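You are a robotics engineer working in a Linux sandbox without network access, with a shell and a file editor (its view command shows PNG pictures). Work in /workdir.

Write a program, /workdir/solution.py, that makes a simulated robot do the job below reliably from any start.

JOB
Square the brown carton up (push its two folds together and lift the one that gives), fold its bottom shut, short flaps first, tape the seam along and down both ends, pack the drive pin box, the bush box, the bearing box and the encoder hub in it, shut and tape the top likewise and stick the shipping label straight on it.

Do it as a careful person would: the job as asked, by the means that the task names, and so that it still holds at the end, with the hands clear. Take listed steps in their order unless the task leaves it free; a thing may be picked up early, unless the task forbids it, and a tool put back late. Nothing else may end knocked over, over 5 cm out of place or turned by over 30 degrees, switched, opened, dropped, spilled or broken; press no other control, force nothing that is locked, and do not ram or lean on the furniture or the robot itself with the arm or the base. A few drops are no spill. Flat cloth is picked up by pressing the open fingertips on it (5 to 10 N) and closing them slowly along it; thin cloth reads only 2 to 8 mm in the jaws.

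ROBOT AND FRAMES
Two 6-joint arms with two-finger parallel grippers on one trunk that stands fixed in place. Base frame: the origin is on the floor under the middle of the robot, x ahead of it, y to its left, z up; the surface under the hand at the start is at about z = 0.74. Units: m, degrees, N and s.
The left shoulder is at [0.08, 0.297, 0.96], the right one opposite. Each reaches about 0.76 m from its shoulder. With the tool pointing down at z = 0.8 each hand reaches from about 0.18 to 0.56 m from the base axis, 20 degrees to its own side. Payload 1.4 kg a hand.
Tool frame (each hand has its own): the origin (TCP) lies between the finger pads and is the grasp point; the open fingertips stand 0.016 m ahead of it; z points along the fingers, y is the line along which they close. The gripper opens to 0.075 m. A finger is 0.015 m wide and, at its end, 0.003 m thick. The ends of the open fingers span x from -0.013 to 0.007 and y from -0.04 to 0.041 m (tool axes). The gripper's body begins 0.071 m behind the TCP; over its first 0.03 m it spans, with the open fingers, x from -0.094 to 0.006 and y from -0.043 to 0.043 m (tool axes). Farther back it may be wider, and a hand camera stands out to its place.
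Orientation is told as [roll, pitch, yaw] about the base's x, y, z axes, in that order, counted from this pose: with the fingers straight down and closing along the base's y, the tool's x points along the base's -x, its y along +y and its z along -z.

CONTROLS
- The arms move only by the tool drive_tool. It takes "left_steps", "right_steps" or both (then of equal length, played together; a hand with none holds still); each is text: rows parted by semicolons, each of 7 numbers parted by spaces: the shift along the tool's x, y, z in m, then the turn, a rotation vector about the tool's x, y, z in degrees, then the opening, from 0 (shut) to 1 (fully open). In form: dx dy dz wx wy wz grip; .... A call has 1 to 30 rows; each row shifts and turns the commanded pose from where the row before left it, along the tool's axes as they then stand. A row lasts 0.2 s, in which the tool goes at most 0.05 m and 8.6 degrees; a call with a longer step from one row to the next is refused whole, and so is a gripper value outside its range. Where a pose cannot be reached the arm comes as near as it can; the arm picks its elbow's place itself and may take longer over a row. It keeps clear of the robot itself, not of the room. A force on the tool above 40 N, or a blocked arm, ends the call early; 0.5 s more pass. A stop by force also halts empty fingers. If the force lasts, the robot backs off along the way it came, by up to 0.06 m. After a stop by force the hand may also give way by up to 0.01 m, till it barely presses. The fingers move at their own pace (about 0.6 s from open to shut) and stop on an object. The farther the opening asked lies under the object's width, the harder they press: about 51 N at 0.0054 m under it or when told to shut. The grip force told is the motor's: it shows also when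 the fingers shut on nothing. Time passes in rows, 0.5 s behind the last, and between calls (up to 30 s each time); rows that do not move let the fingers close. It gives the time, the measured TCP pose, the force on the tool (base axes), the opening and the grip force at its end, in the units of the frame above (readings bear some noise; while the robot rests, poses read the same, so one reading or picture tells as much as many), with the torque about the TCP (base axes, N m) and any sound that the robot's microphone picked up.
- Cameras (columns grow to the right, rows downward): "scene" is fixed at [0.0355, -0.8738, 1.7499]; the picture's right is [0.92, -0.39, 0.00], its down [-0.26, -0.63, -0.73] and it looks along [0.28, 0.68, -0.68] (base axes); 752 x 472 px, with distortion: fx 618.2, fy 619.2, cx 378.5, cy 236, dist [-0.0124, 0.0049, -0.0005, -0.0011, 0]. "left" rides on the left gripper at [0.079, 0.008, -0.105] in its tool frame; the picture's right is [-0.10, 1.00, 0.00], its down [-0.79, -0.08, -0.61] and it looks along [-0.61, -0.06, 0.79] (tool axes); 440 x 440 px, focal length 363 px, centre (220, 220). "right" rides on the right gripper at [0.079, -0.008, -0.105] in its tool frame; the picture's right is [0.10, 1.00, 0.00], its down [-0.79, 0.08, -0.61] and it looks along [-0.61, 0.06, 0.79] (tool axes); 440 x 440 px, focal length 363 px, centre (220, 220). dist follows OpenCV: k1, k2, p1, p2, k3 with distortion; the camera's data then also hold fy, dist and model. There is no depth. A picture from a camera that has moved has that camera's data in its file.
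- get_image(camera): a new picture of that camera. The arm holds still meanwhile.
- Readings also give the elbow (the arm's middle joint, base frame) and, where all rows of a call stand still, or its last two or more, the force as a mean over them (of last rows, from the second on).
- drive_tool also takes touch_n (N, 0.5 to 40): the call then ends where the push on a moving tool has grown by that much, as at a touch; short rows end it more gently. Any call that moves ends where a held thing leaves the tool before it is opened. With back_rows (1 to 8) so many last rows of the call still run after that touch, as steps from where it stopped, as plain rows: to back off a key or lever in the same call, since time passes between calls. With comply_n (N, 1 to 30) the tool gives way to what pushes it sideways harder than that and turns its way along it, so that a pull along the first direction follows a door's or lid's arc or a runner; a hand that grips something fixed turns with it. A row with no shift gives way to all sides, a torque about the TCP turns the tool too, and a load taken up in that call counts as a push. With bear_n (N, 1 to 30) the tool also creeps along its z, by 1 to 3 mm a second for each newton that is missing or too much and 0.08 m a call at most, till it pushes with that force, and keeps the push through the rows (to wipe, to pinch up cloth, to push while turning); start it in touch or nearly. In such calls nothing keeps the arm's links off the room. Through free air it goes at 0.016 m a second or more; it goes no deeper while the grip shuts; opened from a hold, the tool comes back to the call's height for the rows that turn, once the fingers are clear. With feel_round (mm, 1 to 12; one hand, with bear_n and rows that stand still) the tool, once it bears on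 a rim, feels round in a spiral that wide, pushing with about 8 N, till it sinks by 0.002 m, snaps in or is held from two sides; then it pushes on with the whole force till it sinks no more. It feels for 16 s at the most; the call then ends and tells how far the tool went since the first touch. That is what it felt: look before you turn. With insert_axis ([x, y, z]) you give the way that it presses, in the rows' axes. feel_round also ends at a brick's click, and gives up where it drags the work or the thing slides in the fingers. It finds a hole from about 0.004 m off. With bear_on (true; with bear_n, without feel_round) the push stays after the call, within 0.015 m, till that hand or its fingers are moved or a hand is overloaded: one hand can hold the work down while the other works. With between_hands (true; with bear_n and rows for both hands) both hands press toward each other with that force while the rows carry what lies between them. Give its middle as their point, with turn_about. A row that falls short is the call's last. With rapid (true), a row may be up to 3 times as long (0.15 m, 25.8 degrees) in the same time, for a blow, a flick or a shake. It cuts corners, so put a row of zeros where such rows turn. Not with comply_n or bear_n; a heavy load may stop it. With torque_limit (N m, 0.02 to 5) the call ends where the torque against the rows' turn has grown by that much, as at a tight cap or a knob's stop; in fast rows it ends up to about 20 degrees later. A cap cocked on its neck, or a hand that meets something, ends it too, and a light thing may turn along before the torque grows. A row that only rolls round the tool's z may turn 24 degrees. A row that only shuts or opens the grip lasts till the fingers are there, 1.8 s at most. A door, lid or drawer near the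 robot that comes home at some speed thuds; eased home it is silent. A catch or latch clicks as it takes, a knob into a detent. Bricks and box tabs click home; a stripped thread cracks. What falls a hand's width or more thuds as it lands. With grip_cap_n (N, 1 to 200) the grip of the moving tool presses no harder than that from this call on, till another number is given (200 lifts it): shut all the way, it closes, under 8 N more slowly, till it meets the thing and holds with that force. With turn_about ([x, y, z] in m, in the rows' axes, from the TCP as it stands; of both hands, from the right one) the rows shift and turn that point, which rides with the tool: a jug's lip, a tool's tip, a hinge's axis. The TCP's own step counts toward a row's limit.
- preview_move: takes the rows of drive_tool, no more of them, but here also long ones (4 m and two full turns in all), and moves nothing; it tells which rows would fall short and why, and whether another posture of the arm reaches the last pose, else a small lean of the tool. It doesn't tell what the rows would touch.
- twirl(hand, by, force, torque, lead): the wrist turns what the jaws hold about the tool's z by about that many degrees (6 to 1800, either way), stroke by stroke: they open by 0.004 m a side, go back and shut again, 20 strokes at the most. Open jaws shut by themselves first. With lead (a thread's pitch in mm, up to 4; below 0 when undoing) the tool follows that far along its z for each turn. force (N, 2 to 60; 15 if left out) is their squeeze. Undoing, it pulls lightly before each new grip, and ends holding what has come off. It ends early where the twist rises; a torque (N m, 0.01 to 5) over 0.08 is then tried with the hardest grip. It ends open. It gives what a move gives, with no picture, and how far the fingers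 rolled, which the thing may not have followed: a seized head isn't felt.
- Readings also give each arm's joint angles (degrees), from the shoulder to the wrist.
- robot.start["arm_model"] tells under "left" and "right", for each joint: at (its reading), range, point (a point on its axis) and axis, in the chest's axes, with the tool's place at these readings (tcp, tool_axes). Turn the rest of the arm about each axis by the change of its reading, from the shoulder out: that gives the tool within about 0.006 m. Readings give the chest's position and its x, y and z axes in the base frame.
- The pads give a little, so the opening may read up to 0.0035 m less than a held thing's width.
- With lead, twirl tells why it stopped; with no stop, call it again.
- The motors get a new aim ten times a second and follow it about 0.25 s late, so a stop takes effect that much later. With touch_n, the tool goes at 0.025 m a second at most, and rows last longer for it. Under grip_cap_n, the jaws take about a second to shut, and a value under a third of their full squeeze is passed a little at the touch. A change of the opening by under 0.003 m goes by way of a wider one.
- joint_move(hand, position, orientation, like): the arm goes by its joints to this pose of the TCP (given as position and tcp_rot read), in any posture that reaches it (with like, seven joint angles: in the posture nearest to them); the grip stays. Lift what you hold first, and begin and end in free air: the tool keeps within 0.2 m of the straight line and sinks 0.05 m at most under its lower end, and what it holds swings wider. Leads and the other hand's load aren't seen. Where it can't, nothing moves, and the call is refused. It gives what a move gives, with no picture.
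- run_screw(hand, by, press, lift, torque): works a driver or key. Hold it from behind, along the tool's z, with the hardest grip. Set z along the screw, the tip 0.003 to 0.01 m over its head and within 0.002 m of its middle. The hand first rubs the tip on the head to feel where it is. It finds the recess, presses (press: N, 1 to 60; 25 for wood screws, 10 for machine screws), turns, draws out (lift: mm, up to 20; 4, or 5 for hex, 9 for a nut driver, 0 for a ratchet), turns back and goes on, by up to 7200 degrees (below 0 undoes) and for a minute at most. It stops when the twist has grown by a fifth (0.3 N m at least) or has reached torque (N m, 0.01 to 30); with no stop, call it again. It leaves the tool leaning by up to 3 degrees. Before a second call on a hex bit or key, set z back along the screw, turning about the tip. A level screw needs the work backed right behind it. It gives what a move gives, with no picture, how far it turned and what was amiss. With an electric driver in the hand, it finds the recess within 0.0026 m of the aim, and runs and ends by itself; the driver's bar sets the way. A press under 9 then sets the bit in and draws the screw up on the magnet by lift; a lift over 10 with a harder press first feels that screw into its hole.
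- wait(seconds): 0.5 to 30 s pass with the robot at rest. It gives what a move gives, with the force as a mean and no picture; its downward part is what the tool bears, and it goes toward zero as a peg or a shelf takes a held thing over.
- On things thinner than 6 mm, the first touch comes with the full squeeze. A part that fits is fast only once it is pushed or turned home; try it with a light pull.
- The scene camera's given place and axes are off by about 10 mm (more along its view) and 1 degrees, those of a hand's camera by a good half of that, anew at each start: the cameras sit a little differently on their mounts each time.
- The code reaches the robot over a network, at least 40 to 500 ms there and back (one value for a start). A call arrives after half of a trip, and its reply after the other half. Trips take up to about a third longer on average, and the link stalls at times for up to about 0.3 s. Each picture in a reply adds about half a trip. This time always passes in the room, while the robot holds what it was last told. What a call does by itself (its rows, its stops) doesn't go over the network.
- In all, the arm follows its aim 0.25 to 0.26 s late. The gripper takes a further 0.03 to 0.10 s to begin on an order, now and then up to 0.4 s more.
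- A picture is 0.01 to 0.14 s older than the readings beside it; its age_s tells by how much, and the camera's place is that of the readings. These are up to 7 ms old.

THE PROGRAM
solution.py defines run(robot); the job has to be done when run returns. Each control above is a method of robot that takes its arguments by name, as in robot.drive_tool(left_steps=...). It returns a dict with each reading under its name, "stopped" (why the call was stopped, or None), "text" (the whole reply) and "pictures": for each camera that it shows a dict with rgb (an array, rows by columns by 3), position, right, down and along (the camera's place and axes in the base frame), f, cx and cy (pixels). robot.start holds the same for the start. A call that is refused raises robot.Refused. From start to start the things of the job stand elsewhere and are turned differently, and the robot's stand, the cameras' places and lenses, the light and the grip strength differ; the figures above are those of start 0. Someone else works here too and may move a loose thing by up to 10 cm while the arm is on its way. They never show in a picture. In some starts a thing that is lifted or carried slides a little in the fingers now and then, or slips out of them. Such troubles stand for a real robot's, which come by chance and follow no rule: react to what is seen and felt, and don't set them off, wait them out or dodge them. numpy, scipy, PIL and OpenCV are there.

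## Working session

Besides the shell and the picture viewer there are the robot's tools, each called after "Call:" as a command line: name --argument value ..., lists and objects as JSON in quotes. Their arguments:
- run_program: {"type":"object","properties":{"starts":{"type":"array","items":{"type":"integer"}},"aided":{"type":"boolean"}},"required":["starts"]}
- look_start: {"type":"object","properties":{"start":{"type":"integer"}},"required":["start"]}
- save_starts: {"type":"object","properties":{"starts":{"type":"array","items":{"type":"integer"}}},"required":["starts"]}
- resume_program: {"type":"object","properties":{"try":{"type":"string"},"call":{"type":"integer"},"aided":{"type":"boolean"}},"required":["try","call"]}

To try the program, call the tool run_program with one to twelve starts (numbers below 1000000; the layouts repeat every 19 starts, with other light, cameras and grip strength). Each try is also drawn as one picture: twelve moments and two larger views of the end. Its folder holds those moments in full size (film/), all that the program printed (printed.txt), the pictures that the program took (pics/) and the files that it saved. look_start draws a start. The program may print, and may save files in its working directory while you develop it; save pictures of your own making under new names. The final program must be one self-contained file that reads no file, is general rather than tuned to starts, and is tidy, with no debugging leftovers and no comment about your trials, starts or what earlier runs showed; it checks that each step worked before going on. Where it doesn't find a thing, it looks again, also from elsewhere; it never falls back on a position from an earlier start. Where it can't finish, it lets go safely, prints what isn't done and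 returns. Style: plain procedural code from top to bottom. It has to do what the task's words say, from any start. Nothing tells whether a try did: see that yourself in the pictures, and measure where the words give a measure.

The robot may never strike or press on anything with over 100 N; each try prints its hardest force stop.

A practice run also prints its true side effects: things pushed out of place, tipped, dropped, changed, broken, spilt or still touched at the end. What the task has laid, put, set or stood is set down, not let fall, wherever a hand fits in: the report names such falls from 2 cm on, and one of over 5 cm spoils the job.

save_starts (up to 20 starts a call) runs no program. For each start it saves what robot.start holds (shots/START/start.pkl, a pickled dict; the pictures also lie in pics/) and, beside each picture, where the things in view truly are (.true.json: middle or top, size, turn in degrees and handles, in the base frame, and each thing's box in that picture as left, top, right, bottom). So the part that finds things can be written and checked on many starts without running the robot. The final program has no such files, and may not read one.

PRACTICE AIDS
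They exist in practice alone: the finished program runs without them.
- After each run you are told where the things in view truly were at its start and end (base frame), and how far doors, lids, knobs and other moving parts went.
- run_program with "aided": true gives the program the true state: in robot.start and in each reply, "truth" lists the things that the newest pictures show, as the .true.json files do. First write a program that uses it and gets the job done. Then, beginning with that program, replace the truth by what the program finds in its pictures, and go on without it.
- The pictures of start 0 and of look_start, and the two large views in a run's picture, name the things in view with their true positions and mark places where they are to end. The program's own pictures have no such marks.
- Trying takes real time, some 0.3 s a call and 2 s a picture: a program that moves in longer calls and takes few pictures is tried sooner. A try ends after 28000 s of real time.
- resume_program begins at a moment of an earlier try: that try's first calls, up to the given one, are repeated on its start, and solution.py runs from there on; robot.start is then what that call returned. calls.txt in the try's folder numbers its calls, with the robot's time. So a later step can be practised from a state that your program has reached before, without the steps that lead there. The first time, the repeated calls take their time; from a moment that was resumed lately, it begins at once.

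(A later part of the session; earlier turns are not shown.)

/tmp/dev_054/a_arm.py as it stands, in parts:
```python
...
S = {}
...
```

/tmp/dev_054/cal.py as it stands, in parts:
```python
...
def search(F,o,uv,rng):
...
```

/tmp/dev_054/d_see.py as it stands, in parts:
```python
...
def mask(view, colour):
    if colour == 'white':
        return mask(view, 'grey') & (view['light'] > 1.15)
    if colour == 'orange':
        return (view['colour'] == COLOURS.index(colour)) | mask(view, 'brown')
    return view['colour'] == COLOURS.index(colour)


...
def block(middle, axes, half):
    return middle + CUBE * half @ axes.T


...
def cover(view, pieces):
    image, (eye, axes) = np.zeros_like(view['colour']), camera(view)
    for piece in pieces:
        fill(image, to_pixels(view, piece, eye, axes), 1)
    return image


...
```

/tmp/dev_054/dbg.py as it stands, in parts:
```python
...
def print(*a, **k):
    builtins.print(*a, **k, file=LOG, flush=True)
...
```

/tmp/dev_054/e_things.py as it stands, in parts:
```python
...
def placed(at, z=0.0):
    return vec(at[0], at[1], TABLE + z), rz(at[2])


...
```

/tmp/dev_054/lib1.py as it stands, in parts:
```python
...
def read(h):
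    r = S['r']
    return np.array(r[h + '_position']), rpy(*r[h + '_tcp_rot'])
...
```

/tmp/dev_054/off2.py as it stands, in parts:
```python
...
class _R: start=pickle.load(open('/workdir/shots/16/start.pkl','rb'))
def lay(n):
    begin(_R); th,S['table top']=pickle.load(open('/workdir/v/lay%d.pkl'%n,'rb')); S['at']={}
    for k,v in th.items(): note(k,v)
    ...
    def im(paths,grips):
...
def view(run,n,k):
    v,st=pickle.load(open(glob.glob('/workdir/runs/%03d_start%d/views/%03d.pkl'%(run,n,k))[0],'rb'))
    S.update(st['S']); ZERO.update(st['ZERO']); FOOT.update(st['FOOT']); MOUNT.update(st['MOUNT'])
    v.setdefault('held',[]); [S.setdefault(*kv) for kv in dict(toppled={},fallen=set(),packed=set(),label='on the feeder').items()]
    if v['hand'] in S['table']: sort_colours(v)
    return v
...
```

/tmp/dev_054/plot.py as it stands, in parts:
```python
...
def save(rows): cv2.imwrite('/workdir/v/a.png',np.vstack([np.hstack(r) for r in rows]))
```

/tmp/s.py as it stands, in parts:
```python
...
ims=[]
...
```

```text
truly, parts that move: brown carton left bottom flap turns from 90 (shut) to 0 (open) degrees: 0 at the start, 0 to 162 on the way, 89.7 at the end; brown carton left wall turns from 90 (shut) to 0 (open) degrees: 2 at the start, 2 to 135 on the way, 87.8 at the end; brown carton front bottom flap turns from 90 (shut) to 0 (open) degrees: 0 at the start, -0.4 to 90.6 on the way, 90 at the end; brown carton left top flap turns from 90 (shut) to 0 (open) degrees: 0 at the start, 0 to 160.9 on the way, 96.3 at the end; brown carton front top flap turns from 90 (shut) to 0 (open) degrees: 0 at the start, -1.2 to 90.4 on the way, 90.3 at the end; brown carton back bottom flap turns from 90 (shut) to 0 (open) degrees: 0 at the start, -1.2 to 90.5 on the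 way, 90 at the end; brown carton back wall turns from 90 (shut) to 0 (open) degrees: 178 at the start, 45 to 178 on the way, 92.2 at the end; brown carton right bottom flap turns from 90 (shut) to 0 (open) degrees: -0 at the start, -0 to 162 on the way, 89.7 at the end
111 s, done: find the things
154 s, clear away: the fingers missed the encoder hub
255 s, done: make room
320 s, done: square the carton up
362 s, done: turn its bottom up
413 s, done: fold the short bottom flaps
487 s, fetch gun: stopped in row 10 (right hand): the held thing left the tool; the commanded pose is now the measured one
the right hand finds no place to look from
748 s, shut and tape: the left hand has had to let the flaps go
972 s, done: shut and tape the bottom
1009 s, done: lay the carton on its side
1050 s, done: stand it upright
1128 s, done: pack the drive pin box
1210 s, done: pack the bush box
1272 s, pack: stopped in row 1 (right hand): the held thing left the tool; the commanded pose is now the measured one
1365 s, done: pack the bearing box
1445 s, done: pack the encoder hub
1485 s, done: bring the carton back
1539 s, done: fold the short top flaps
1708 s, shut and tape: the tape does not cover the seam and both ends
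1874 s, done: shut and tape the top
1975 s, done: stick the label on
2005 s, done: put the tape gun back

start 45: the program ran to its end; ended at 1272 s after 655 calls; force stops 0; side effects: none; picture: runs/054_start45/film.png
truly, at the start (base frame, m): brown carton middle [0.335, -0.154, 0.742], turned -101.0 degrees; drive pin box middle [0.315, 0.097, 0.755], turned -18.0 degrees; brown carton inside top [0.291, -0.145, 0.828], turned -101.0 degrees; bush box middle [0.307, 0.213, 0.755], turned -120.0 degrees; bearing box middle [0.194, 0.076, 0.75], turned -55.0 degrees; encoder hub middle [0.332, 0.313, 0.753], turned -102.0 degrees; shipping label middle [0.484, 0.08, 0.815], turned -97.0 degrees; brown carton left wall middle [0.342, -0.12, 0.749], turned to 2.0 degrees (shut 90.0, open 0.0); brown carton left bottom flap middle [0.254, -0.102, 0.749], turned to 0.0 degrees (shut 90.0, open 0.0); brown carton front bottom flap middle [0.243, -0.136, 0.742], turned to 0.0 degrees (shut 90.0, open 0.0); brown carton left top flap middle [0.43, -0.138, 0.749], turned to 0.0 degrees (shut 90.0, open 0.0); brown carton front top flap middle [0.427, -0.173, 0.742], turned to 0.0 degrees (shut 90.0, open 0.0); label feeder middle [0.51, 0.077, 0.777], turned -97.0 degrees; brown carton back wall middle [0.301, -0.321, 0.752], turned to 178.0 degrees (shut 90.0, open 0.0); brown carton back bottom flap middle [0.209, -0.302, 0.752], turned to 0.0 degrees (shut 90.0, open 0.0); brown carton back top flap middle [0.393, -0.339, 0.752], turned to 0.0 degrees (shut 90.0, open 0.0)
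truly, at the end (base frame, m): brown carton middle [0.481, -0.139, 0.792], turned -51.0 degrees; shipping label middle [0.364, -0.2, 0.845], turned -142.0 degrees; red tape gun middle [0.334, -0.539, 0.769], turned 14.0 degrees; brown carton back wall middle [0.35, -0.252, 0.792], turned to 92.2 degrees (shut 90.0, open 0.0); brown carton back top flap middle [0.383, -0.225, 0.843], turned to 90.1 degrees (shut 90.0, open 0.0); brown carton right top flap middle [0.464, -0.258, 0.839], turned to 90.5 degrees (shut 90.0, open 0.0); brown carton right wall middle [0.492, -0.291, 0.792], turned to 87.8 degrees (shut 90.0, open 0.0); brown carton front top flap middle [0.448, -0.166, 0.843], turned to 90.3 degrees (shut 90.0, open 0.0); brown carton left top flap middle [0.367, -0.133, 0.834], turned to 96.7 degrees (shut 90.0, open 0.0); label feeder middle [0.51, 0.077, 0.777], turned -97.0 degrees; leaflet middle [0.662, -0.301, 0.873], turned -84.0 degrees; brown carton left wall middle [0.339, -0.101, 0.792], turned to 87.8 degrees (shut 90.0, open 0.0)
truly, parts that move: brown carton left wall turns from 90 (shut) to 0 (open) degrees: 2 at the start, 2 to 135 on the way, 87.8 at the end; brown carton left bottom flap turns from 90 (shut) to 0 (open) degrees: 0 at the start, 0 to 164.6 on the way, 89.7 at the end; brown carton front bottom flap turns from 90 (shut) to 0 (open) degrees: 0 at the start, -0.1 to 90.5 on the way, 90 at the end; brown carton left top flap turns from 90 (shut) to 0 (open) degrees: 0 at the start, 0 to 162 on the way, 96.7 at the end; brown carton front top flap turns from 90 (shut) to 0 (open) degrees: 0 at the start, -0.2 to 90.4 on the way, 90.3 at the end; brown carton back wall turns from 90 (shut) to 0 (open) degrees: 178 at the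 start, 45 to 178 on the way, 92.2 at the end; brown carton back bottom flap turns from 90 (shut) to 0 (open) degrees: 0 at the start, -1.4 to 90.4 on the way, 90 at the end; brown carton back top flap turns from 90 (shut) to 0 (open) degrees: 0 at the start, -1.6 to 90.4 on the way, 90.1 at the end
102 s, done: find the things
154 s, done: make room
181 s, square up: the fingertips lost the folds
251 s, done: square the carton up
294 s, done: turn its bottom up
346 s, done: fold the short bottom flaps
501 s, done: shut and tape the bottom
537 s, done: lay the carton on its side
575 s, done: stand it upright
658 s, done: pack the drive pin box
734 s, done: pack the bush box
830 s, done: pack the bearing box
901 s, done: pack the encoder hub
940 s, done: bring the carton back
992 s, done: fold the short top flaps
it found no way there; nothing moved
1151 s, done: shut and tape the top
1242 s, done: stick the label on
1265 s, done: put the tape gun back

start 46: the program ran to its end; ended at 1350 s after 636 calls; force stops 0; side effects: none; picture: runs/054_start46/film.png
truly, at the start (base frame, m): brown carton middle [0.405, -0.19, 0.742], turned -88.0 degrees; drive pin box middle [0.339, 0.114, 0.755], turned 15.0 degrees; brown carton inside top [0.361, -0.192, 0.828], turned -88.0 degrees; bush box middle [0.243, 0.06, 0.755], turned -100.0 degrees; bearing box middle [0.299, 0.212, 0.75], turned -97.0 degrees; encoder hub middle [0.379, 0.036, 0.753], turned 172.0 degrees; shipping label middle [0.473, 0.165, 0.815], turned -98.0 degrees; brown carton left bottom flap middle [0.314, -0.159, 0.749], turned to 0.0 degrees (shut 90.0, open 0.0); brown carton front bottom flap middle [0.311, -0.194, 0.742], turned to 0.0 degrees (shut 90.0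, open 0.0); brown carton left wall middle [0.404, -0.155, 0.749], turned to 2.0 degrees (shut 90.0, open 0.0); brown carton left top flap middle [0.494, -0.152, 0.749], turned to 0.0 degrees (shut 90.0, open 0.0); brown carton front top flap middle [0.499, -0.187, 0.742], turned to 0.0 degrees (shut 90.0, open 0.0); brown carton back bottom flap middle [0.318, -0.364, 0.752], turned to 0.0 degrees (shut 90.0, open 0.0); brown carton back wall middle [0.412, -0.36, 0.752], turned to 178.0 degrees (shut 90.0, open 0.0); brown carton right bottom flap middle [0.323, -0.399, 0.745], turned to -0.0 degrees (shut 90.0, open 0.0); brown carton back top flap middle [0.505, -0.357, 0.752], turned to 0.0 degrees (shut 90.0, open 0.0)
truly, at the end (base frame, m): brown carton middle [0.507, -0.126, 0.792], turned -58.0 degrees; shipping label middle [0.381, -0.17, 0.845], turned -148.0 degrees; red tape gun middle [0.382, -0.608, 0.769], turned 25.0 degrees; brown carton back wall middle [0.363, -0.223, 0.792], turned to 92.2 degrees (shut 90.0, open 0.0); brown carton right top flap middle [0.475, -0.242, 0.839], turned to 90.6 degrees (shut 90.0, open 0.0); brown carton back top flap middle [0.4, -0.2, 0.843], turned to 90.2 degrees (shut 90.0, open 0.0); brown carton right wall middle [0.499, -0.278, 0.792], turned to 87.8 degrees (shut 90.0, open 0.0); label feeder middle [0.498, 0.161, 0.777], turned -98.0 degrees; brown carton front top flap middle [0.47, -0.149, 0.843], turned to 90.3 degrees (shut 90.0, open 0.0); brown carton left top flap middle [0.395, -0.106, 0.834], turned to 96.3 degrees (shut 90.0, open 0.0)
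truly, parts that move: brown carton left bottom flap turns from 90 (shut) to 0 (open) degrees: 0 at the start, 0 to 163.3 on the way, 89.7 at the end; brown carton front bottom flap turns from 90 (shut) to 0 (open) degrees: 0 at the start, 0 to 90.7 on the way, 90 at the end; brown carton left wall turns from 90 (shut) to 0 (open) degrees: 2 at the start, 2 to 135 on the way, 87.8 at the end; brown carton left top flap turns from 90 (shut) to 0 (open) degrees: 0 at the start, 0 to 160.4 on the way, 96.3 at the end; brown carton front top flap turns from 90 (shut) to 0 (open) degrees: 0 at the start, -1 to 90.4 on the way, 90.3 at the end; brown carton back bottom flap turns from 90 (shut) to 0 (open) degrees: 0 at the start, 0 to 90.4 on the way, 90 at the end; brown carton back wall turns from 90 (shut) to 0 (open) degrees: 178 at the start, 45 to 178 on the way, 92.2 at the end; brown carton right bottom flap turns from 90 (shut) to 0 (open) degrees: -0 at the start, -0 to 162.2 on the way, 89.7 at the end
114 s, done: find the things
188 s, done: make room
254 s, done: square the carton up
296 s, done: turn its bottom up
355 s, done: fold the short bottom flaps
523 s, done: shut and tape the bottom
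564 s, done: lay the carton on its side
605 s, done: stand it upright
687 s, done: pack the drive pin box
773 s, done: pack the bush box
862 s, done: pack the bearing box
946 s, done: pack the encoder hub
988 s, done: bring the carton back
1044 s, done: fold the short top flaps
1213 s, done: shut and tape the top
1318 s, done: stick the label on
1341 s, done: put the tape gun back

start 49: the program ran to its end; ended at 1271 s after 674 calls; force stops 0; side effects: none; picture: runs/054_start49/film.png
truly, at the start (base frame, m): drive pin box middle [0.442, 0.144, 0.755], turned 158.0 degrees; brown carton inside top [0.38, -0.165, 0.828], turned -90.0 degrees; bush box middle [0.346, 0.156, 0.755], turned 79.0 degrees; bearing box middle [0.328, 0.054, 0.75], turned 73.0 degrees; encoder hub middle [0.411, -0.007, 0.753], turned 113.0 degrees; shipping label middle [0.54, 0.08, 0.815], turned -90.0 degrees; brown carton front bottom flap middle [0.331, -0.165, 0.742], turned to 0.0 degrees (shut 90.0, open 0.0); brown carton left bottom flap middle [0.335, -0.13, 0.749], turned to 0.0 degrees (shut 90.0, open 0.0); brown carton left wall middle [0.425, -0.13, 0.749], turned to 2.0 degrees (shut 90.0, open 0.0); brown carton back bottom flap middle [0.331, -0.335, 0.752], turned to 0.0 degrees (shut 90.0, open 0.0); brown carton back wall middle [0.425, -0.335, 0.752], turned to 178.0 degrees (shut 90.0, open 0.0); brown carton right bottom flap middle [0.335, -0.37, 0.745], turned to -0.0 degrees (shut 90.0, open 0.0); brown carton left top flap middle [0.515, -0.13, 0.749], turned to 0.0 degrees (shut 90.0, open 0.0); brown carton right wall middle [0.425, -0.37, 0.745], turned to 2.0 degrees (shut 90.0, open 0.0); brown carton front top flap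 middle [0.519, -0.165, 0.742], turned to 0.0 degrees (shut 90.0, open 0.0); brown carton back top flap middle [0.519, -0.335, 0.752], turned to 0.0 degrees (shut 90.0, open 0.0)
truly, at the end (base frame, m): brown carton middle [0.503, -0.149, 0.792], turned -61.0 degrees; shipping label middle [0.377, -0.187, 0.845], turned -152.0 degrees; red tape gun middle [0.444, -0.559, 0.769], turned 6.0 degrees; brown carton back wall middle [0.354, -0.239, 0.792], turned to 92.0 degrees (shut 90.0, open 0.0); brown carton back top flap middle [0.392, -0.218, 0.843], turned to 90.2 degrees (shut 90.0, open 0.0); brown carton right wall middle [0.488, -0.301, 0.792], turned to 88.0 degrees (shut 90.0, open 0.0); brown carton front top flap middle [0.466, -0.17, 0.843], turned to 90.3 degrees (shut 90.0, open 0.0); brown carton left top flap middle [0.392, -0.125, 0.835], turned to 95.4 degrees (shut 90.0, open 0.0); label feeder middle [0.566, 0.08, 0.777], turned -90.0 degrees
truly, parts that move: brown carton front bottom flap turns from 90 (shut) to 0 (open) degrees: 0 at the start, -0.4 to 90.6 on the way, 90 at the end; brown carton left bottom flap turns from 90 (shut) to 0 (open) degrees: 0 at the start, 0 to 162.5 on the way, 89.7 at the end; brown carton left wall turns from 90 (shut) to 0 (open) degrees: 2 at the start, 2 to 135 on the way, 88 at the end; brown carton back bottom flap turns from 90 (shut) to 0 (open) degrees: 0 at the start, -1.5 to 90.4 on the way, 90 at the end; brown carton back wall turns from 90 (shut) to 0 (open) degrees: 178 at the start, 45 to 178 on the way, 92 at the end; brown carton right bottom flap turns from 90 (shut) to 0 (open) degrees: -0 at the start, -0 to 160.7 on the way, 89.7 at the end; brown carton left top flap turns from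 90 (shut) to 0 (open) degrees: 0 at the start, 0 to 160.6 on the way, 95.4 at the end; brown carton right wall turns from 90 (shut) to 0 (open) degrees: 2 at the start, 2 to 135 on the way, 88 at the end
102 s, done: find the things
195 s, done: make room
254 s, done: square the carton up
293 s, done: turn its bottom up
350 s, done: fold the short bottom flaps
501 s, done: shut and tape the bottom
538 s, done: lay the carton on its side
575 s, done: stand it upright
654 s, done: pack the drive pin box
731 s, done: pack the bush box
802 s, done: pack the bearing box
878 s, done: pack the encoder hub
915 s, done: bring the carton back
967 s, done: fold the short top flaps
1125 s, done: shut and tape the top
1243 s, done: stick the label on
1264 s, done: put the tape gun back

start 51: the program ran to its end; ended at 1463 s after 764 calls; force stops 0; side effects: none; picture: runs/054_start51/film.png
truly, at the start (base frame, m): drive pin box middle [0.512, 0.146, 0.755], turned 87.0 degrees; brown carton inside top [0.379, -0.209, 0.828], turned -90.0 degrees; bush box middle [0.343, 0.15, 0.755], turned -83.0 degrees; bearing box middle [0.354, 0.0, 0.75], turned 61.0 degrees; encoder hub middle [0.445, 0.007, 0.753], turned 35.0 degrees; shipping label middle [0.623, 0.093, 0.815], turned -91.0 degrees; brown carton left bottom flap middle [0.334, -0.174, 0.749], turned to 0.0 degrees (shut 90.0, open 0.0); brown carton front bottom flap middle [0.33, -0.209, 0.742], turned to 0.0 degrees (shut 90.0, open 0.0); brown carton left wall middle [0.424, -0.174, 0.749], turned to 2.0 degrees (shut 90.0, open 0.0); brown carton back bottom flap middle [0.329, -0.379, 0.752], turned to 0.0 degrees (shut 90.0, open 0.0); brown carton back wall middle [0.423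, -0.379, 0.752], turned to 178.0 degrees (shut 90.0, open 0.0); brown carton left top flap middle [0.514, -0.175, 0.749], turned to 0.0 degrees (shut 90.0, open 0.0); brown carton front top flap middle [0.518, -0.21, 0.742], turned to 0.0 degrees (shut 90.0, open 0.0); brown carton right bottom flap middle [0.333, -0.414, 0.745], turned to -0.0 degrees (shut 90.0, open 0.0); brown carton right wall middle [0.423, -0.414, 0.745], turned to 2.0 degrees (shut 90.0, open 0.0); brown carton back top flap middle [0.517, -0.38, 0.752], turned to 0.0 degrees (shut 90.0, open 0.0)
truly, at the end (base frame, m): brown carton middle [0.511, -0.135, 0.792], turned -61.0 degrees; shipping label middle [0.387, -0.175, 0.845], turned -152.0 degrees; red tape gun middle [0.495, -0.603, 0.769], turned 3.0 degrees; brown carton right top flap middle [0.473, -0.248, 0.838], turned to 91.3 degrees (shut 90.0, open 0.0); brown carton back wall middle [0.361, -0.223, 0.792], turned to 91.7 degrees (shut 90.0, open 0.0); brown carton back top flap middle [0.399, -0.202, 0.843], turned to 90.2 degrees (shut 90.0, open 0.0); brown carton right wall middle [0.495, -0.285, 0.792], turned to 88.3 degrees (shut 90.0, open 0.0); brown carton front top flap middle [0.473, -0.155, 0.843], turned to 90.4 degrees (shut 90.0, open 0.0); brown carton left top flap middle [0.399, -0.109, 0.834], turned to 96.9 degrees (shut 90.0, open 0.0)
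truly, parts that move: brown carton left bottom flap turns from 90 (shut) to 0 (open) degrees: 0 at the start, 0 to 163.3 on the way, 89.9 at the end; brown carton front bottom flap turns from 90 (shut) to 0 (open) degrees: 0 at the start, -1.4 to 90.6 on the way, 90 at the end; brown carton left wall turns from 90 (shut) to 0 (open) degrees: 2 at the start, 2 to 135 on the way, 88.3 at the end; brown carton back bottom flap turns from 90 (shut) to 0 (open) degrees: 0 at the start, -1.3 to 90.4 on the way, 90 at the end; brown carton back wall turns from 90 (shut) to 0 (open) degrees: 178 at the start, 45 to 178 on the way, 91.7 at the end; brown carton left top flap turns from 90 (shut) to 0 (open) degrees: 0 at the start, 0 to 160 on the way, 96.9 at the end; brown carton front top flap turns from 90 (shut) to 0 (open) degrees: 0 at the start, -0.5 to 90.5 on the way, 90.4 at the end; brown carton right bottom flap turns from 90 (shut) to 0 (open) degrees: -0 at the start, -0 to 161.1 on the way, 89.7 at the end
102 s, done: find the things
190 s, done: make room
256 s, done: square the carton up
296 s, done: turn its bottom up
350 s, done: fold the short bottom flaps
503 s, done: shut and tape the bottom
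540 s, done: lay the carton on its side
578 s, done: stand it upright
595 s, pack: the fingers missed the drive pin box
647 s, pack: the fingers missed the drive pin box
682 s, pack: the fingers missed the drive pin box
780 s, done: pack the drive pin box
835 s, pack: the fingers missed the bush box
869 s, pack: the right hand cannot get at the bush box
959 s, done: pack the bush box
1031 s, done: pack the bearing box
1101 s, done: pack the encoder hub
1138 s, done: bring the carton back
1189 s, done: fold the short top flaps
1342 s, done: shut and tape the top
1434 s, done: stick the label on
1455 s, done: put the tape gun back

start 52: the program ran to its end; ended at 1304 s after 673 calls; force stops 0; side effects: none; picture: runs/054_start52/film.png
truly, at the start (base frame, m): drive pin box middle [0.432, 0.2, 0.755], turned -73.0 degrees; brown carton inside top [0.392, -0.184, 0.828], turned -97.0 degrees; bush box middle [0.315, 0.151, 0.755], turned 154.0 degrees; bearing box middle [0.34, 0.044, 0.75], turned -96.0 degrees; encoder hub middle [0.443, 0.059, 0.753], turned 72.0 degrees; shipping label middle [0.544, 0.127, 0.815], turned -72.0 degrees; brown carton left bottom flap middle [0.351, -0.144, 0.749], turned to 0.0 degrees (shut 90.0, open 0.0); brown carton front bottom flap middle [0.343, -0.178, 0.742], turned to 0.0 degrees (shut 90.0, open 0.0); brown carton left wall middle [0.44, -0.154, 0.749], turned to 2.0 degrees (shut 90.0, open 0.0); brown carton back bottom flap middle [0.323, -0.347, 0.752], turned to 0.0 degrees (shut 90.0, open 0.0); brown carton right bottom flap middle [0.323, -0.382, 0.745], turned to -0.0 degrees (shut 90.0, open 0.0); brown carton back wall middle [0.417, -0.358, 0.752], turned to 178.0 degrees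 (shut 90.0, open 0.0); brown carton left top flap middle [0.53, -0.164, 0.749], turned to 0.0 degrees (shut 90.0, open 0.0); brown carton front top flap middle [0.529, -0.2, 0.742], turned to 0.0 degrees (shut 90.0, open 0.0); brown carton right wall middle [0.412, -0.393, 0.745], turned to 2.0 degrees (shut 90.0, open 0.0); brown carton back top flap middle [0.51, -0.369, 0.752], turned to 0.0 degrees (shut 90.0, open 0.0)
truly, at the end (base frame, m): brown carton middle [0.51, -0.136, 0.792], turned -60.0 degrees; encoder hub middle [0.446, 0.058, 0.753], turned 76.0 degrees; shipping label middle [0.383, -0.179, 0.845], turned -152.0 degrees; red tape gun middle [0.5, -0.595, 0.769], turned 13.0 degrees; brown carton back wall middle [0.363, -0.228, 0.792], turned to 92.0 degrees (shut 90.0, open 0.0); brown carton back top flap middle [0.4, -0.206, 0.843], turned to 90.1 degrees (shut 90.0, open 0.0); brown carton right wall middle [0.497, -0.288, 0.792], turned to 88.0 degrees (shut 90.0, open 0.0); brown carton front top flap middle [0.473, -0.158, 0.843], turned to 90.3 degrees (shut 90.0, open 0.0); label feeder middle [0.569, 0.135, 0.777], turned -72.0 degrees; brown carton left top flap middle [0.399, -0.113, 0.835], turned to 95.8 degrees (shut 90.0, open 0.0)
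truly, parts that move: brown carton left bottom flap turns from 90 (shut) to 0 (open) degrees: 0 at the start, 0 to 163.2 on the way, 89.7 at the end; brown carton front bottom flap turns from 90 (shut) to 0 (open) degrees: 0 at the start, 0 to 90.5 on the way, 90 at the end; brown carton left wall turns from 90 (shut) to 0 (open) degrees: 2 at the start, 2 to 135 on the way, 88 at the end; brown carton back bottom flap turns from 90 (shut) to 0 (open) degrees: 0 at the start, -1.5 to 90.4 on the way, 90 at the end; brown carton right bottom flap turns from 90 (shut) to 0 (open) degrees: -0 at the start, -0 to 161.4 on the way, 89.7 at the end; brown carton back wall turns from 90 (shut) to 0 (open) degrees: 178 at the start, 45 to 178 on the way, 92 at the end; brown carton left top flap turns from 90 (shut) to 0 (open) degrees: 0 at the start, 0 to 160.4 on the way, 95.8 at the end; brown carton front top flap turns from 90 (shut) to 0 (open) degrees: 0 at the start, -0.9 to 90.5 on the way, 90.3 at the end
101 s, done: find the things
163 s, done: make room
225 s, done: square the carton up
264 s, done: turn its bottom up
314 s, done: fold the short bottom flaps
466 s, done: shut and tape the bottom
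502 s, done: lay the carton on its side
538 s, done: stand it upright
594 s, pack: stopped in row 3 (right hand): the held thing left the tool; the commanded pose is now the measured one
652 s, pack: the fingers missed the drive pin box
722 s, done: pack the drive pin box
804 s, done: pack the bush box
873 s, done: pack the bearing box
894 s, pack: stopped in row 1 (left hand): the held thing left the tool; the commanded pose is now the measured one
927 s, done: pack the encoder hub
964 s, done: bring the carton back
1016 s, done: fold the short top flaps
1174 s, done: shut and tape the top
1272 s, done: stick the label on
1295 s, done: put the tape gun back

start 56: the program ran to its end; ended at 1563 s after 796 calls; force stops 0; side effects: none; picture: runs/054_start56/film.png
truly, at the start (base frame, m): drive pin box middle [0.242, 0.1, 0.755], turned 23.0 degrees; brown carton inside top [0.393, -0.182, 0.828], turned -113.0 degrees; encoder hub middle [0.272, -0.081, 0.753], turned 15.0 degrees; shipping label middle [0.456, 0.071, 0.815], turned -99.0 degrees; brown carton front bottom flap middle [0.348, -0.163, 0.742], turned to 0.0 degrees (shut 90.0, open 0.0); brown carton left bottom flap middle [0.365, -0.132, 0.749], turned to 0.0 degrees (shut 90.0, open 0.0); brown carton back bottom flap middle [0.282, -0.32, 0.752], turned to 0.0 degrees (shut 90.0, open 0.0); brown carton left wall middle [0.448, -0.167, 0.749], turned to 2.0 degrees (shut 90.0, open 0.0); brown carton back wall middle [0.369, -0.356, 0.752], turned to 178.0 degrees (shut 90.0, open 0.0); brown carton right bottom flap middle [0.272, -0.354, 0.745], turned to -0.0 degrees (shut 90.0, open 0.0); brown carton right wall middle [0.355, -0.389, 0.745], turned to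 2.0 degrees (shut 90.0, open 0.0); brown carton front top flap middle [0.521, -0.236, 0.742], turned to 0.0 degrees (shut 90.0, open 0.0); brown carton left top flap middle [0.531, -0.202, 0.749], turned to 0.0 degrees (shut 90.0, open 0.0); brown carton back top flap middle [0.455, -0.392, 0.752], turned to 0.0 degrees (shut 90.0, open 0.0); brown carton right top flap middle [0.438, -0.423, 0.745], turned to -0.0 degrees (shut 90.0, open 0.0); label feeder middle [0.482, 0.067, 0.777], turned -99.0 degrees
truly, at the end (base frame, m): brown carton middle [0.501, -0.135, 0.792], turned -60.0 degrees; shipping label middle [0.37, -0.176, 0.845], turned -151.0 degrees; red tape gun middle [0.443, -0.668, 0.769], turned 3.0 degrees; brown carton right top flap middle [0.465, -0.247, 0.837], turned to 92.4 degrees (shut 90.0, open 0.0); brown carton back wall middle [0.351, -0.223, 0.792], turned to 90.6 degrees (shut 90.0, open 0.0); brown carton back top flap middle [0.389, -0.201, 0.843], turned to 90.3 degrees (shut 90.0, open 0.0); brown carton right wall middle [0.487, -0.285, 0.792], turned to 89.4 degrees (shut 90.0, open 0.0); brown carton back bottom flap middle [0.389, -0.201, 0.742], turned to 90.0 degrees (shut 90.0, open 0.0); brown carton front top flap middle [0.464, -0.156, 0.843], turned to 90.4 degrees (shut 90.0, open 0.0); label feeder middle [0.482, 0.067, 0.777], turned -99.0 degrees; brown carton left top flap middle [0.387, -0.11, 0.835], turned to 96.1 degrees (shut 90.0, open 0.0); leaflet middle [0.676, -0.339, 0.873], turned -100.0 degrees
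truly, parts that move: brown carton front bottom flap turns from 90 (shut) to 0 (open) degrees: 0 at the start, -1.4 to 90.8 on the way, 90 at the end; brown carton left bottom flap turns from 90 (shut) to 0 (open) degrees: 0 at the start, 0 to 162.2 on the way, 89.7 at the end; brown carton back bottom flap turns from 90 (shut) to 0 (open) degrees: 0 at the start, -1.4 to 90.7 on the way, 90 at the end; brown carton left wall turns from 90 (shut) to 0 (open) degrees: 2 at the start, 2 to 135 on the way, 89.4 at the end; brown carton back wall turns from 90 (shut) to 0 (open) degrees: 178 at the start, 45 to 178 on the way, 90.6 at the end; brown carton right bottom flap turns from 90 (shut) to 0 (open) degrees: -0 at the start, -0 to 156.2 on the way, 89.7 at the end; brown carton right wall turns from 90 (shut) to 0 (open) degrees: 2 at the start, 2 to 135 on the way, 89.4 at the end; brown carton front top flap turns from 90 (shut) to 0 (open) degrees: 0 at the start, -1.1 to 90.6 on the way, 90.4 at the end
101 s, done: find the things
175 s, done: make room
242 s, done: square the carton up
283 s, done: turn its bottom up
335 s, done: fold the short bottom flaps
525 s, done: shut and tape the bottom
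562 s, done: lay the carton on its side
599 s, done: stand it upright
671 s, done: pack the drive pin box
730 s, pack: stopped in row 19 (right hand): the held thing left the tool; the commanded pose is now the measured one
861 s, done: pack the bush box
931 s, done: pack the bearing box
1003 s, done: pack the encoder hub
1042 s, done: bring the carton back
1090 s, done: fold the short top flaps
1243 s, shut and tape: the tape does not cover the seam and both ends
1413 s, done: shut and tape the top
1534 s, done: stick the label on
1554 s, done: put the tape gun back

start 73: the program ran to its end; ended at 1322 s after 680 calls; force stops 0; side effects: none; picture: runs/054_start73/film.png
truly, at the start (base frame, m): brown carton middle [0.375, -0.115, 0.742], turned -90.0 degrees; drive pin box middle [0.316, 0.285, 0.755], turned 128.0 degrees; brown carton inside top [0.33, -0.115, 0.828], turned -90.0 degrees; bush box middle [0.241, 0.154, 0.755], turned -159.0 degrees; bearing box middle [0.274, 0.041, 0.75], turned -92.0 degrees; encoder hub middle [0.36, 0.08, 0.753], turned -90.0 degrees; shipping label middle [0.49, 0.13, 0.815], turned -90.0 degrees; brown carton left bottom flap middle [0.285, -0.08, 0.749], turned to 0.0 degrees (shut 90.0, open 0.0); brown carton front bottom flap middle [0.281, -0.115, 0.742], turned to 0.0 degrees (shut 90.0, open 0.0); brown carton left wall middle [0.375, -0.08, 0.749], turned to 2.0 degrees (shut 90.0, open 0.0); label feeder middle [0.516, 0.13, 0.777], turned -90.0 degrees; brown carton back bottom flap middle [0.281, -0.285, 0.752], turned to 0.0 degrees (shut 90.0, open 0.0); brown carton left top flap middle [0.465, -0.08, 0.749], turned to 0.0 degrees (shut 90.0, open 0.0); brown carton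 front top flap middle [0.469, -0.115, 0.742], turned to 0.0 degrees (shut 90.0, open 0.0); brown carton back wall middle [0.375, -0.285, 0.752], turned to 178.0 degrees (shut 90.0, open 0.0); brown carton right bottom flap middle [0.285, -0.32, 0.745], turned to -0.0 degrees (shut 90.0, open 0.0)
truly, at the end (base frame, m): brown carton middle [0.51, -0.137, 0.792], turned -60.0 degrees; encoder hub middle [0.295, -0.045, 0.753], turned -91.0 degrees; shipping label middle [0.383, -0.178, 0.846], turned -151.0 degrees; red tape gun middle [0.394, -0.512, 0.769], turned 5.0 degrees; brown carton right top flap middle [0.474, -0.252, 0.839], turned to 89.9 degrees (shut 90.0, open 0.0); brown carton back wall middle [0.362, -0.229, 0.792], turned to 92.1 degrees (shut 90.0, open 0.0); brown carton back top flap middle [0.4, -0.207, 0.843], turned to 90.1 degrees (shut 90.0, open 0.0); brown carton right wall middle [0.497, -0.289, 0.792], turned to 87.9 degrees (shut 90.0, open 0.0); label feeder middle [0.516, 0.13, 0.777], turned -90.0 degrees; brown carton front top flap middle [0.472, -0.159, 0.843], turned to 90.2 degrees (shut 90.0, open 0.0); brown carton left top flap middle [0.398, -0.114, 0.835], turned to 96.2 degrees (shut 90.0, open 0.0)
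truly, parts that move: brown carton left bottom flap turns from 90 (shut) to 0 (open) degrees: 0 at the start, 0 to 161.1 on the way, 89.7 at the end; brown carton front bottom flap turns from 90 (shut) to 0 (open) degrees: 0 at the start, 0 to 90.5 on the way, 90 at the end; brown carton left wall turns from 90 (shut) to 0 (open) degrees: 2 at the start, 2 to 135 on the way, 87.9 at the end; brown carton back bottom flap turns from 90 (shut) to 0 (open) degrees: 0 at the start, -1.5 to 90.5 on the way, 90 at the end; brown carton left top flap turns from 90 (shut) to 0 (open) degrees: 0 at the start, 0 to 160.5 on the way, 96.2 at the end; brown carton front top flap turns from 90 (shut) to 0 (open) degrees: 0 at the start, -0.2 to 90.5 on the way, 90.2 at the end; brown carton back wall turns from 90 (shut) to 0 (open) degrees: 178 at the start, 45 to 178 on the way, 92.1 at the end; brown carton right bottom flap turns from 90 (shut) to 0 (open) degrees: -0 at the start, -0 to 161.7 on the way, 89.7 at the end
106 s, done: find the things
171 s, done: make room
232 s, done: square the carton up
271 s, done: turn its bottom up
330 s, done: fold the short bottom flaps
498 s, done: shut and tape the bottom
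536 s, done: lay the carton on its side
575 s, done: stand it upright
658 s, done: pack the drive pin box
732 s, done: pack the bush box
805 s, pack: stopped in row 19 (right hand): the held thing left the tool; the commanded pose is now the measured one
892 s, done: pack the bearing box
916 s, pack: stopped in row 3 (left hand): the held thing left the tool; the commanded pose is now the measured one
948 s, done: pack the encoder hub
986 s, done: bring the carton back
1038 s, done: fold the short top flaps
1200 s, done: shut and tape the top
1293 s, done: stick the label on
1315 s, done: put the tape gun back
```

```bash
cd /workdir; cat > /tmp/q14.py <<'E'
exec(open('/workdir/dev/off2.py').read())
import glob,re
lay(1); ims=[]
for run,n in ((52,24),(52,25),(52,28),(52,29),(52,34),(52,31)):
    for l in open('/workdir/runs/0%d_start%d/log.txt'%(run,n)):
        m=re.search(r'inside (.*) (True|False) view (\d+)',l)
        if m and m[1] in ('bearing box','encoder hub'):
            v=view(run,n,int(m[3])); at=S['at']['carton']
            inside = cover(v, [block(*placed(at, 0.03), (0.08, 0.115, 0.03))]) > 0
            g=(mask(v,'grey')&inside).astype(np.uint8)
            print(n,m[1],m[2],[int(cv2.morphologyEx(g,cv2.MORPH_OPEN,np.ones((k,k))).sum()) for k in (5,9,13,17)])
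            if n in (24,25,28): im=v['rgb'].astype(np.uint8).copy(); im[g>0]=(255,0,255); ims.append(cv2.resize(im,(300,300)))
cv2.imwrite('/tmp/g2.png',np.hstack(ims)[:,:,::-1])
E
OMP_NUM_THREADS=1 timeout 60 python3 /tmp/q14.py; python3 - <<'E'
from PIL import Image
import glob
W=Image.new('RGB',(440*5,440*4))
for i,n in enumerate((40,42,44,45,46,49,51,52,56,73)):
    f=sorted(glob.glob('/workdir/runs/054_start%d/pics/*_left.png'%n),key=lambda s:int(s.split('/')[-1].split('_')[0]))[-1]; k=int(f.split('/')[-1].split('_')[0])
    g=[p for p in sorted(glob.glob('/workdir/runs/054_start%d/pics/*_right.png'%n),key=lambda s:int(s.split('/')[-1].split('_')[0])) if int(p.split('/')[-1].split('_')[0])>k][0]
    W.paste(Image.open(f).convert('RGB'),(440*(i%5),880*(i//5))); W.paste(Image.open(g).convert('RGB'),(440*(i%5),880*(i//5)+440))
W.resize((1900,1520)).save('/tmp/g.png')
E
```

```text
24 bearing box True [374, 0, 0, 0]
24 encoder hub True [6026, 5282, 4623, 3883]
25 bearing box True [418, 0, 0, 0]
25 encoder hub True [8722, 8550, 8045, 6814]
28 bearing box True [681, 252, 0, 0]
28 encoder hub True [6684, 6457, 5634, 5235]
29 bearing box True [240, 0, 0, 0]
29 encoder hub True [5558, 4803, 4262, 3695]
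34 bearing box True [489, 0, 0, 0]
34 encoder hub True [6152, 5704, 4515, 3786]
31 bearing box False [938, 0, 0, 0]
31 bearing box True [1115, 0, 0, 0]
31 encoder hub True [7413, 6982, 6734, 6334]
```

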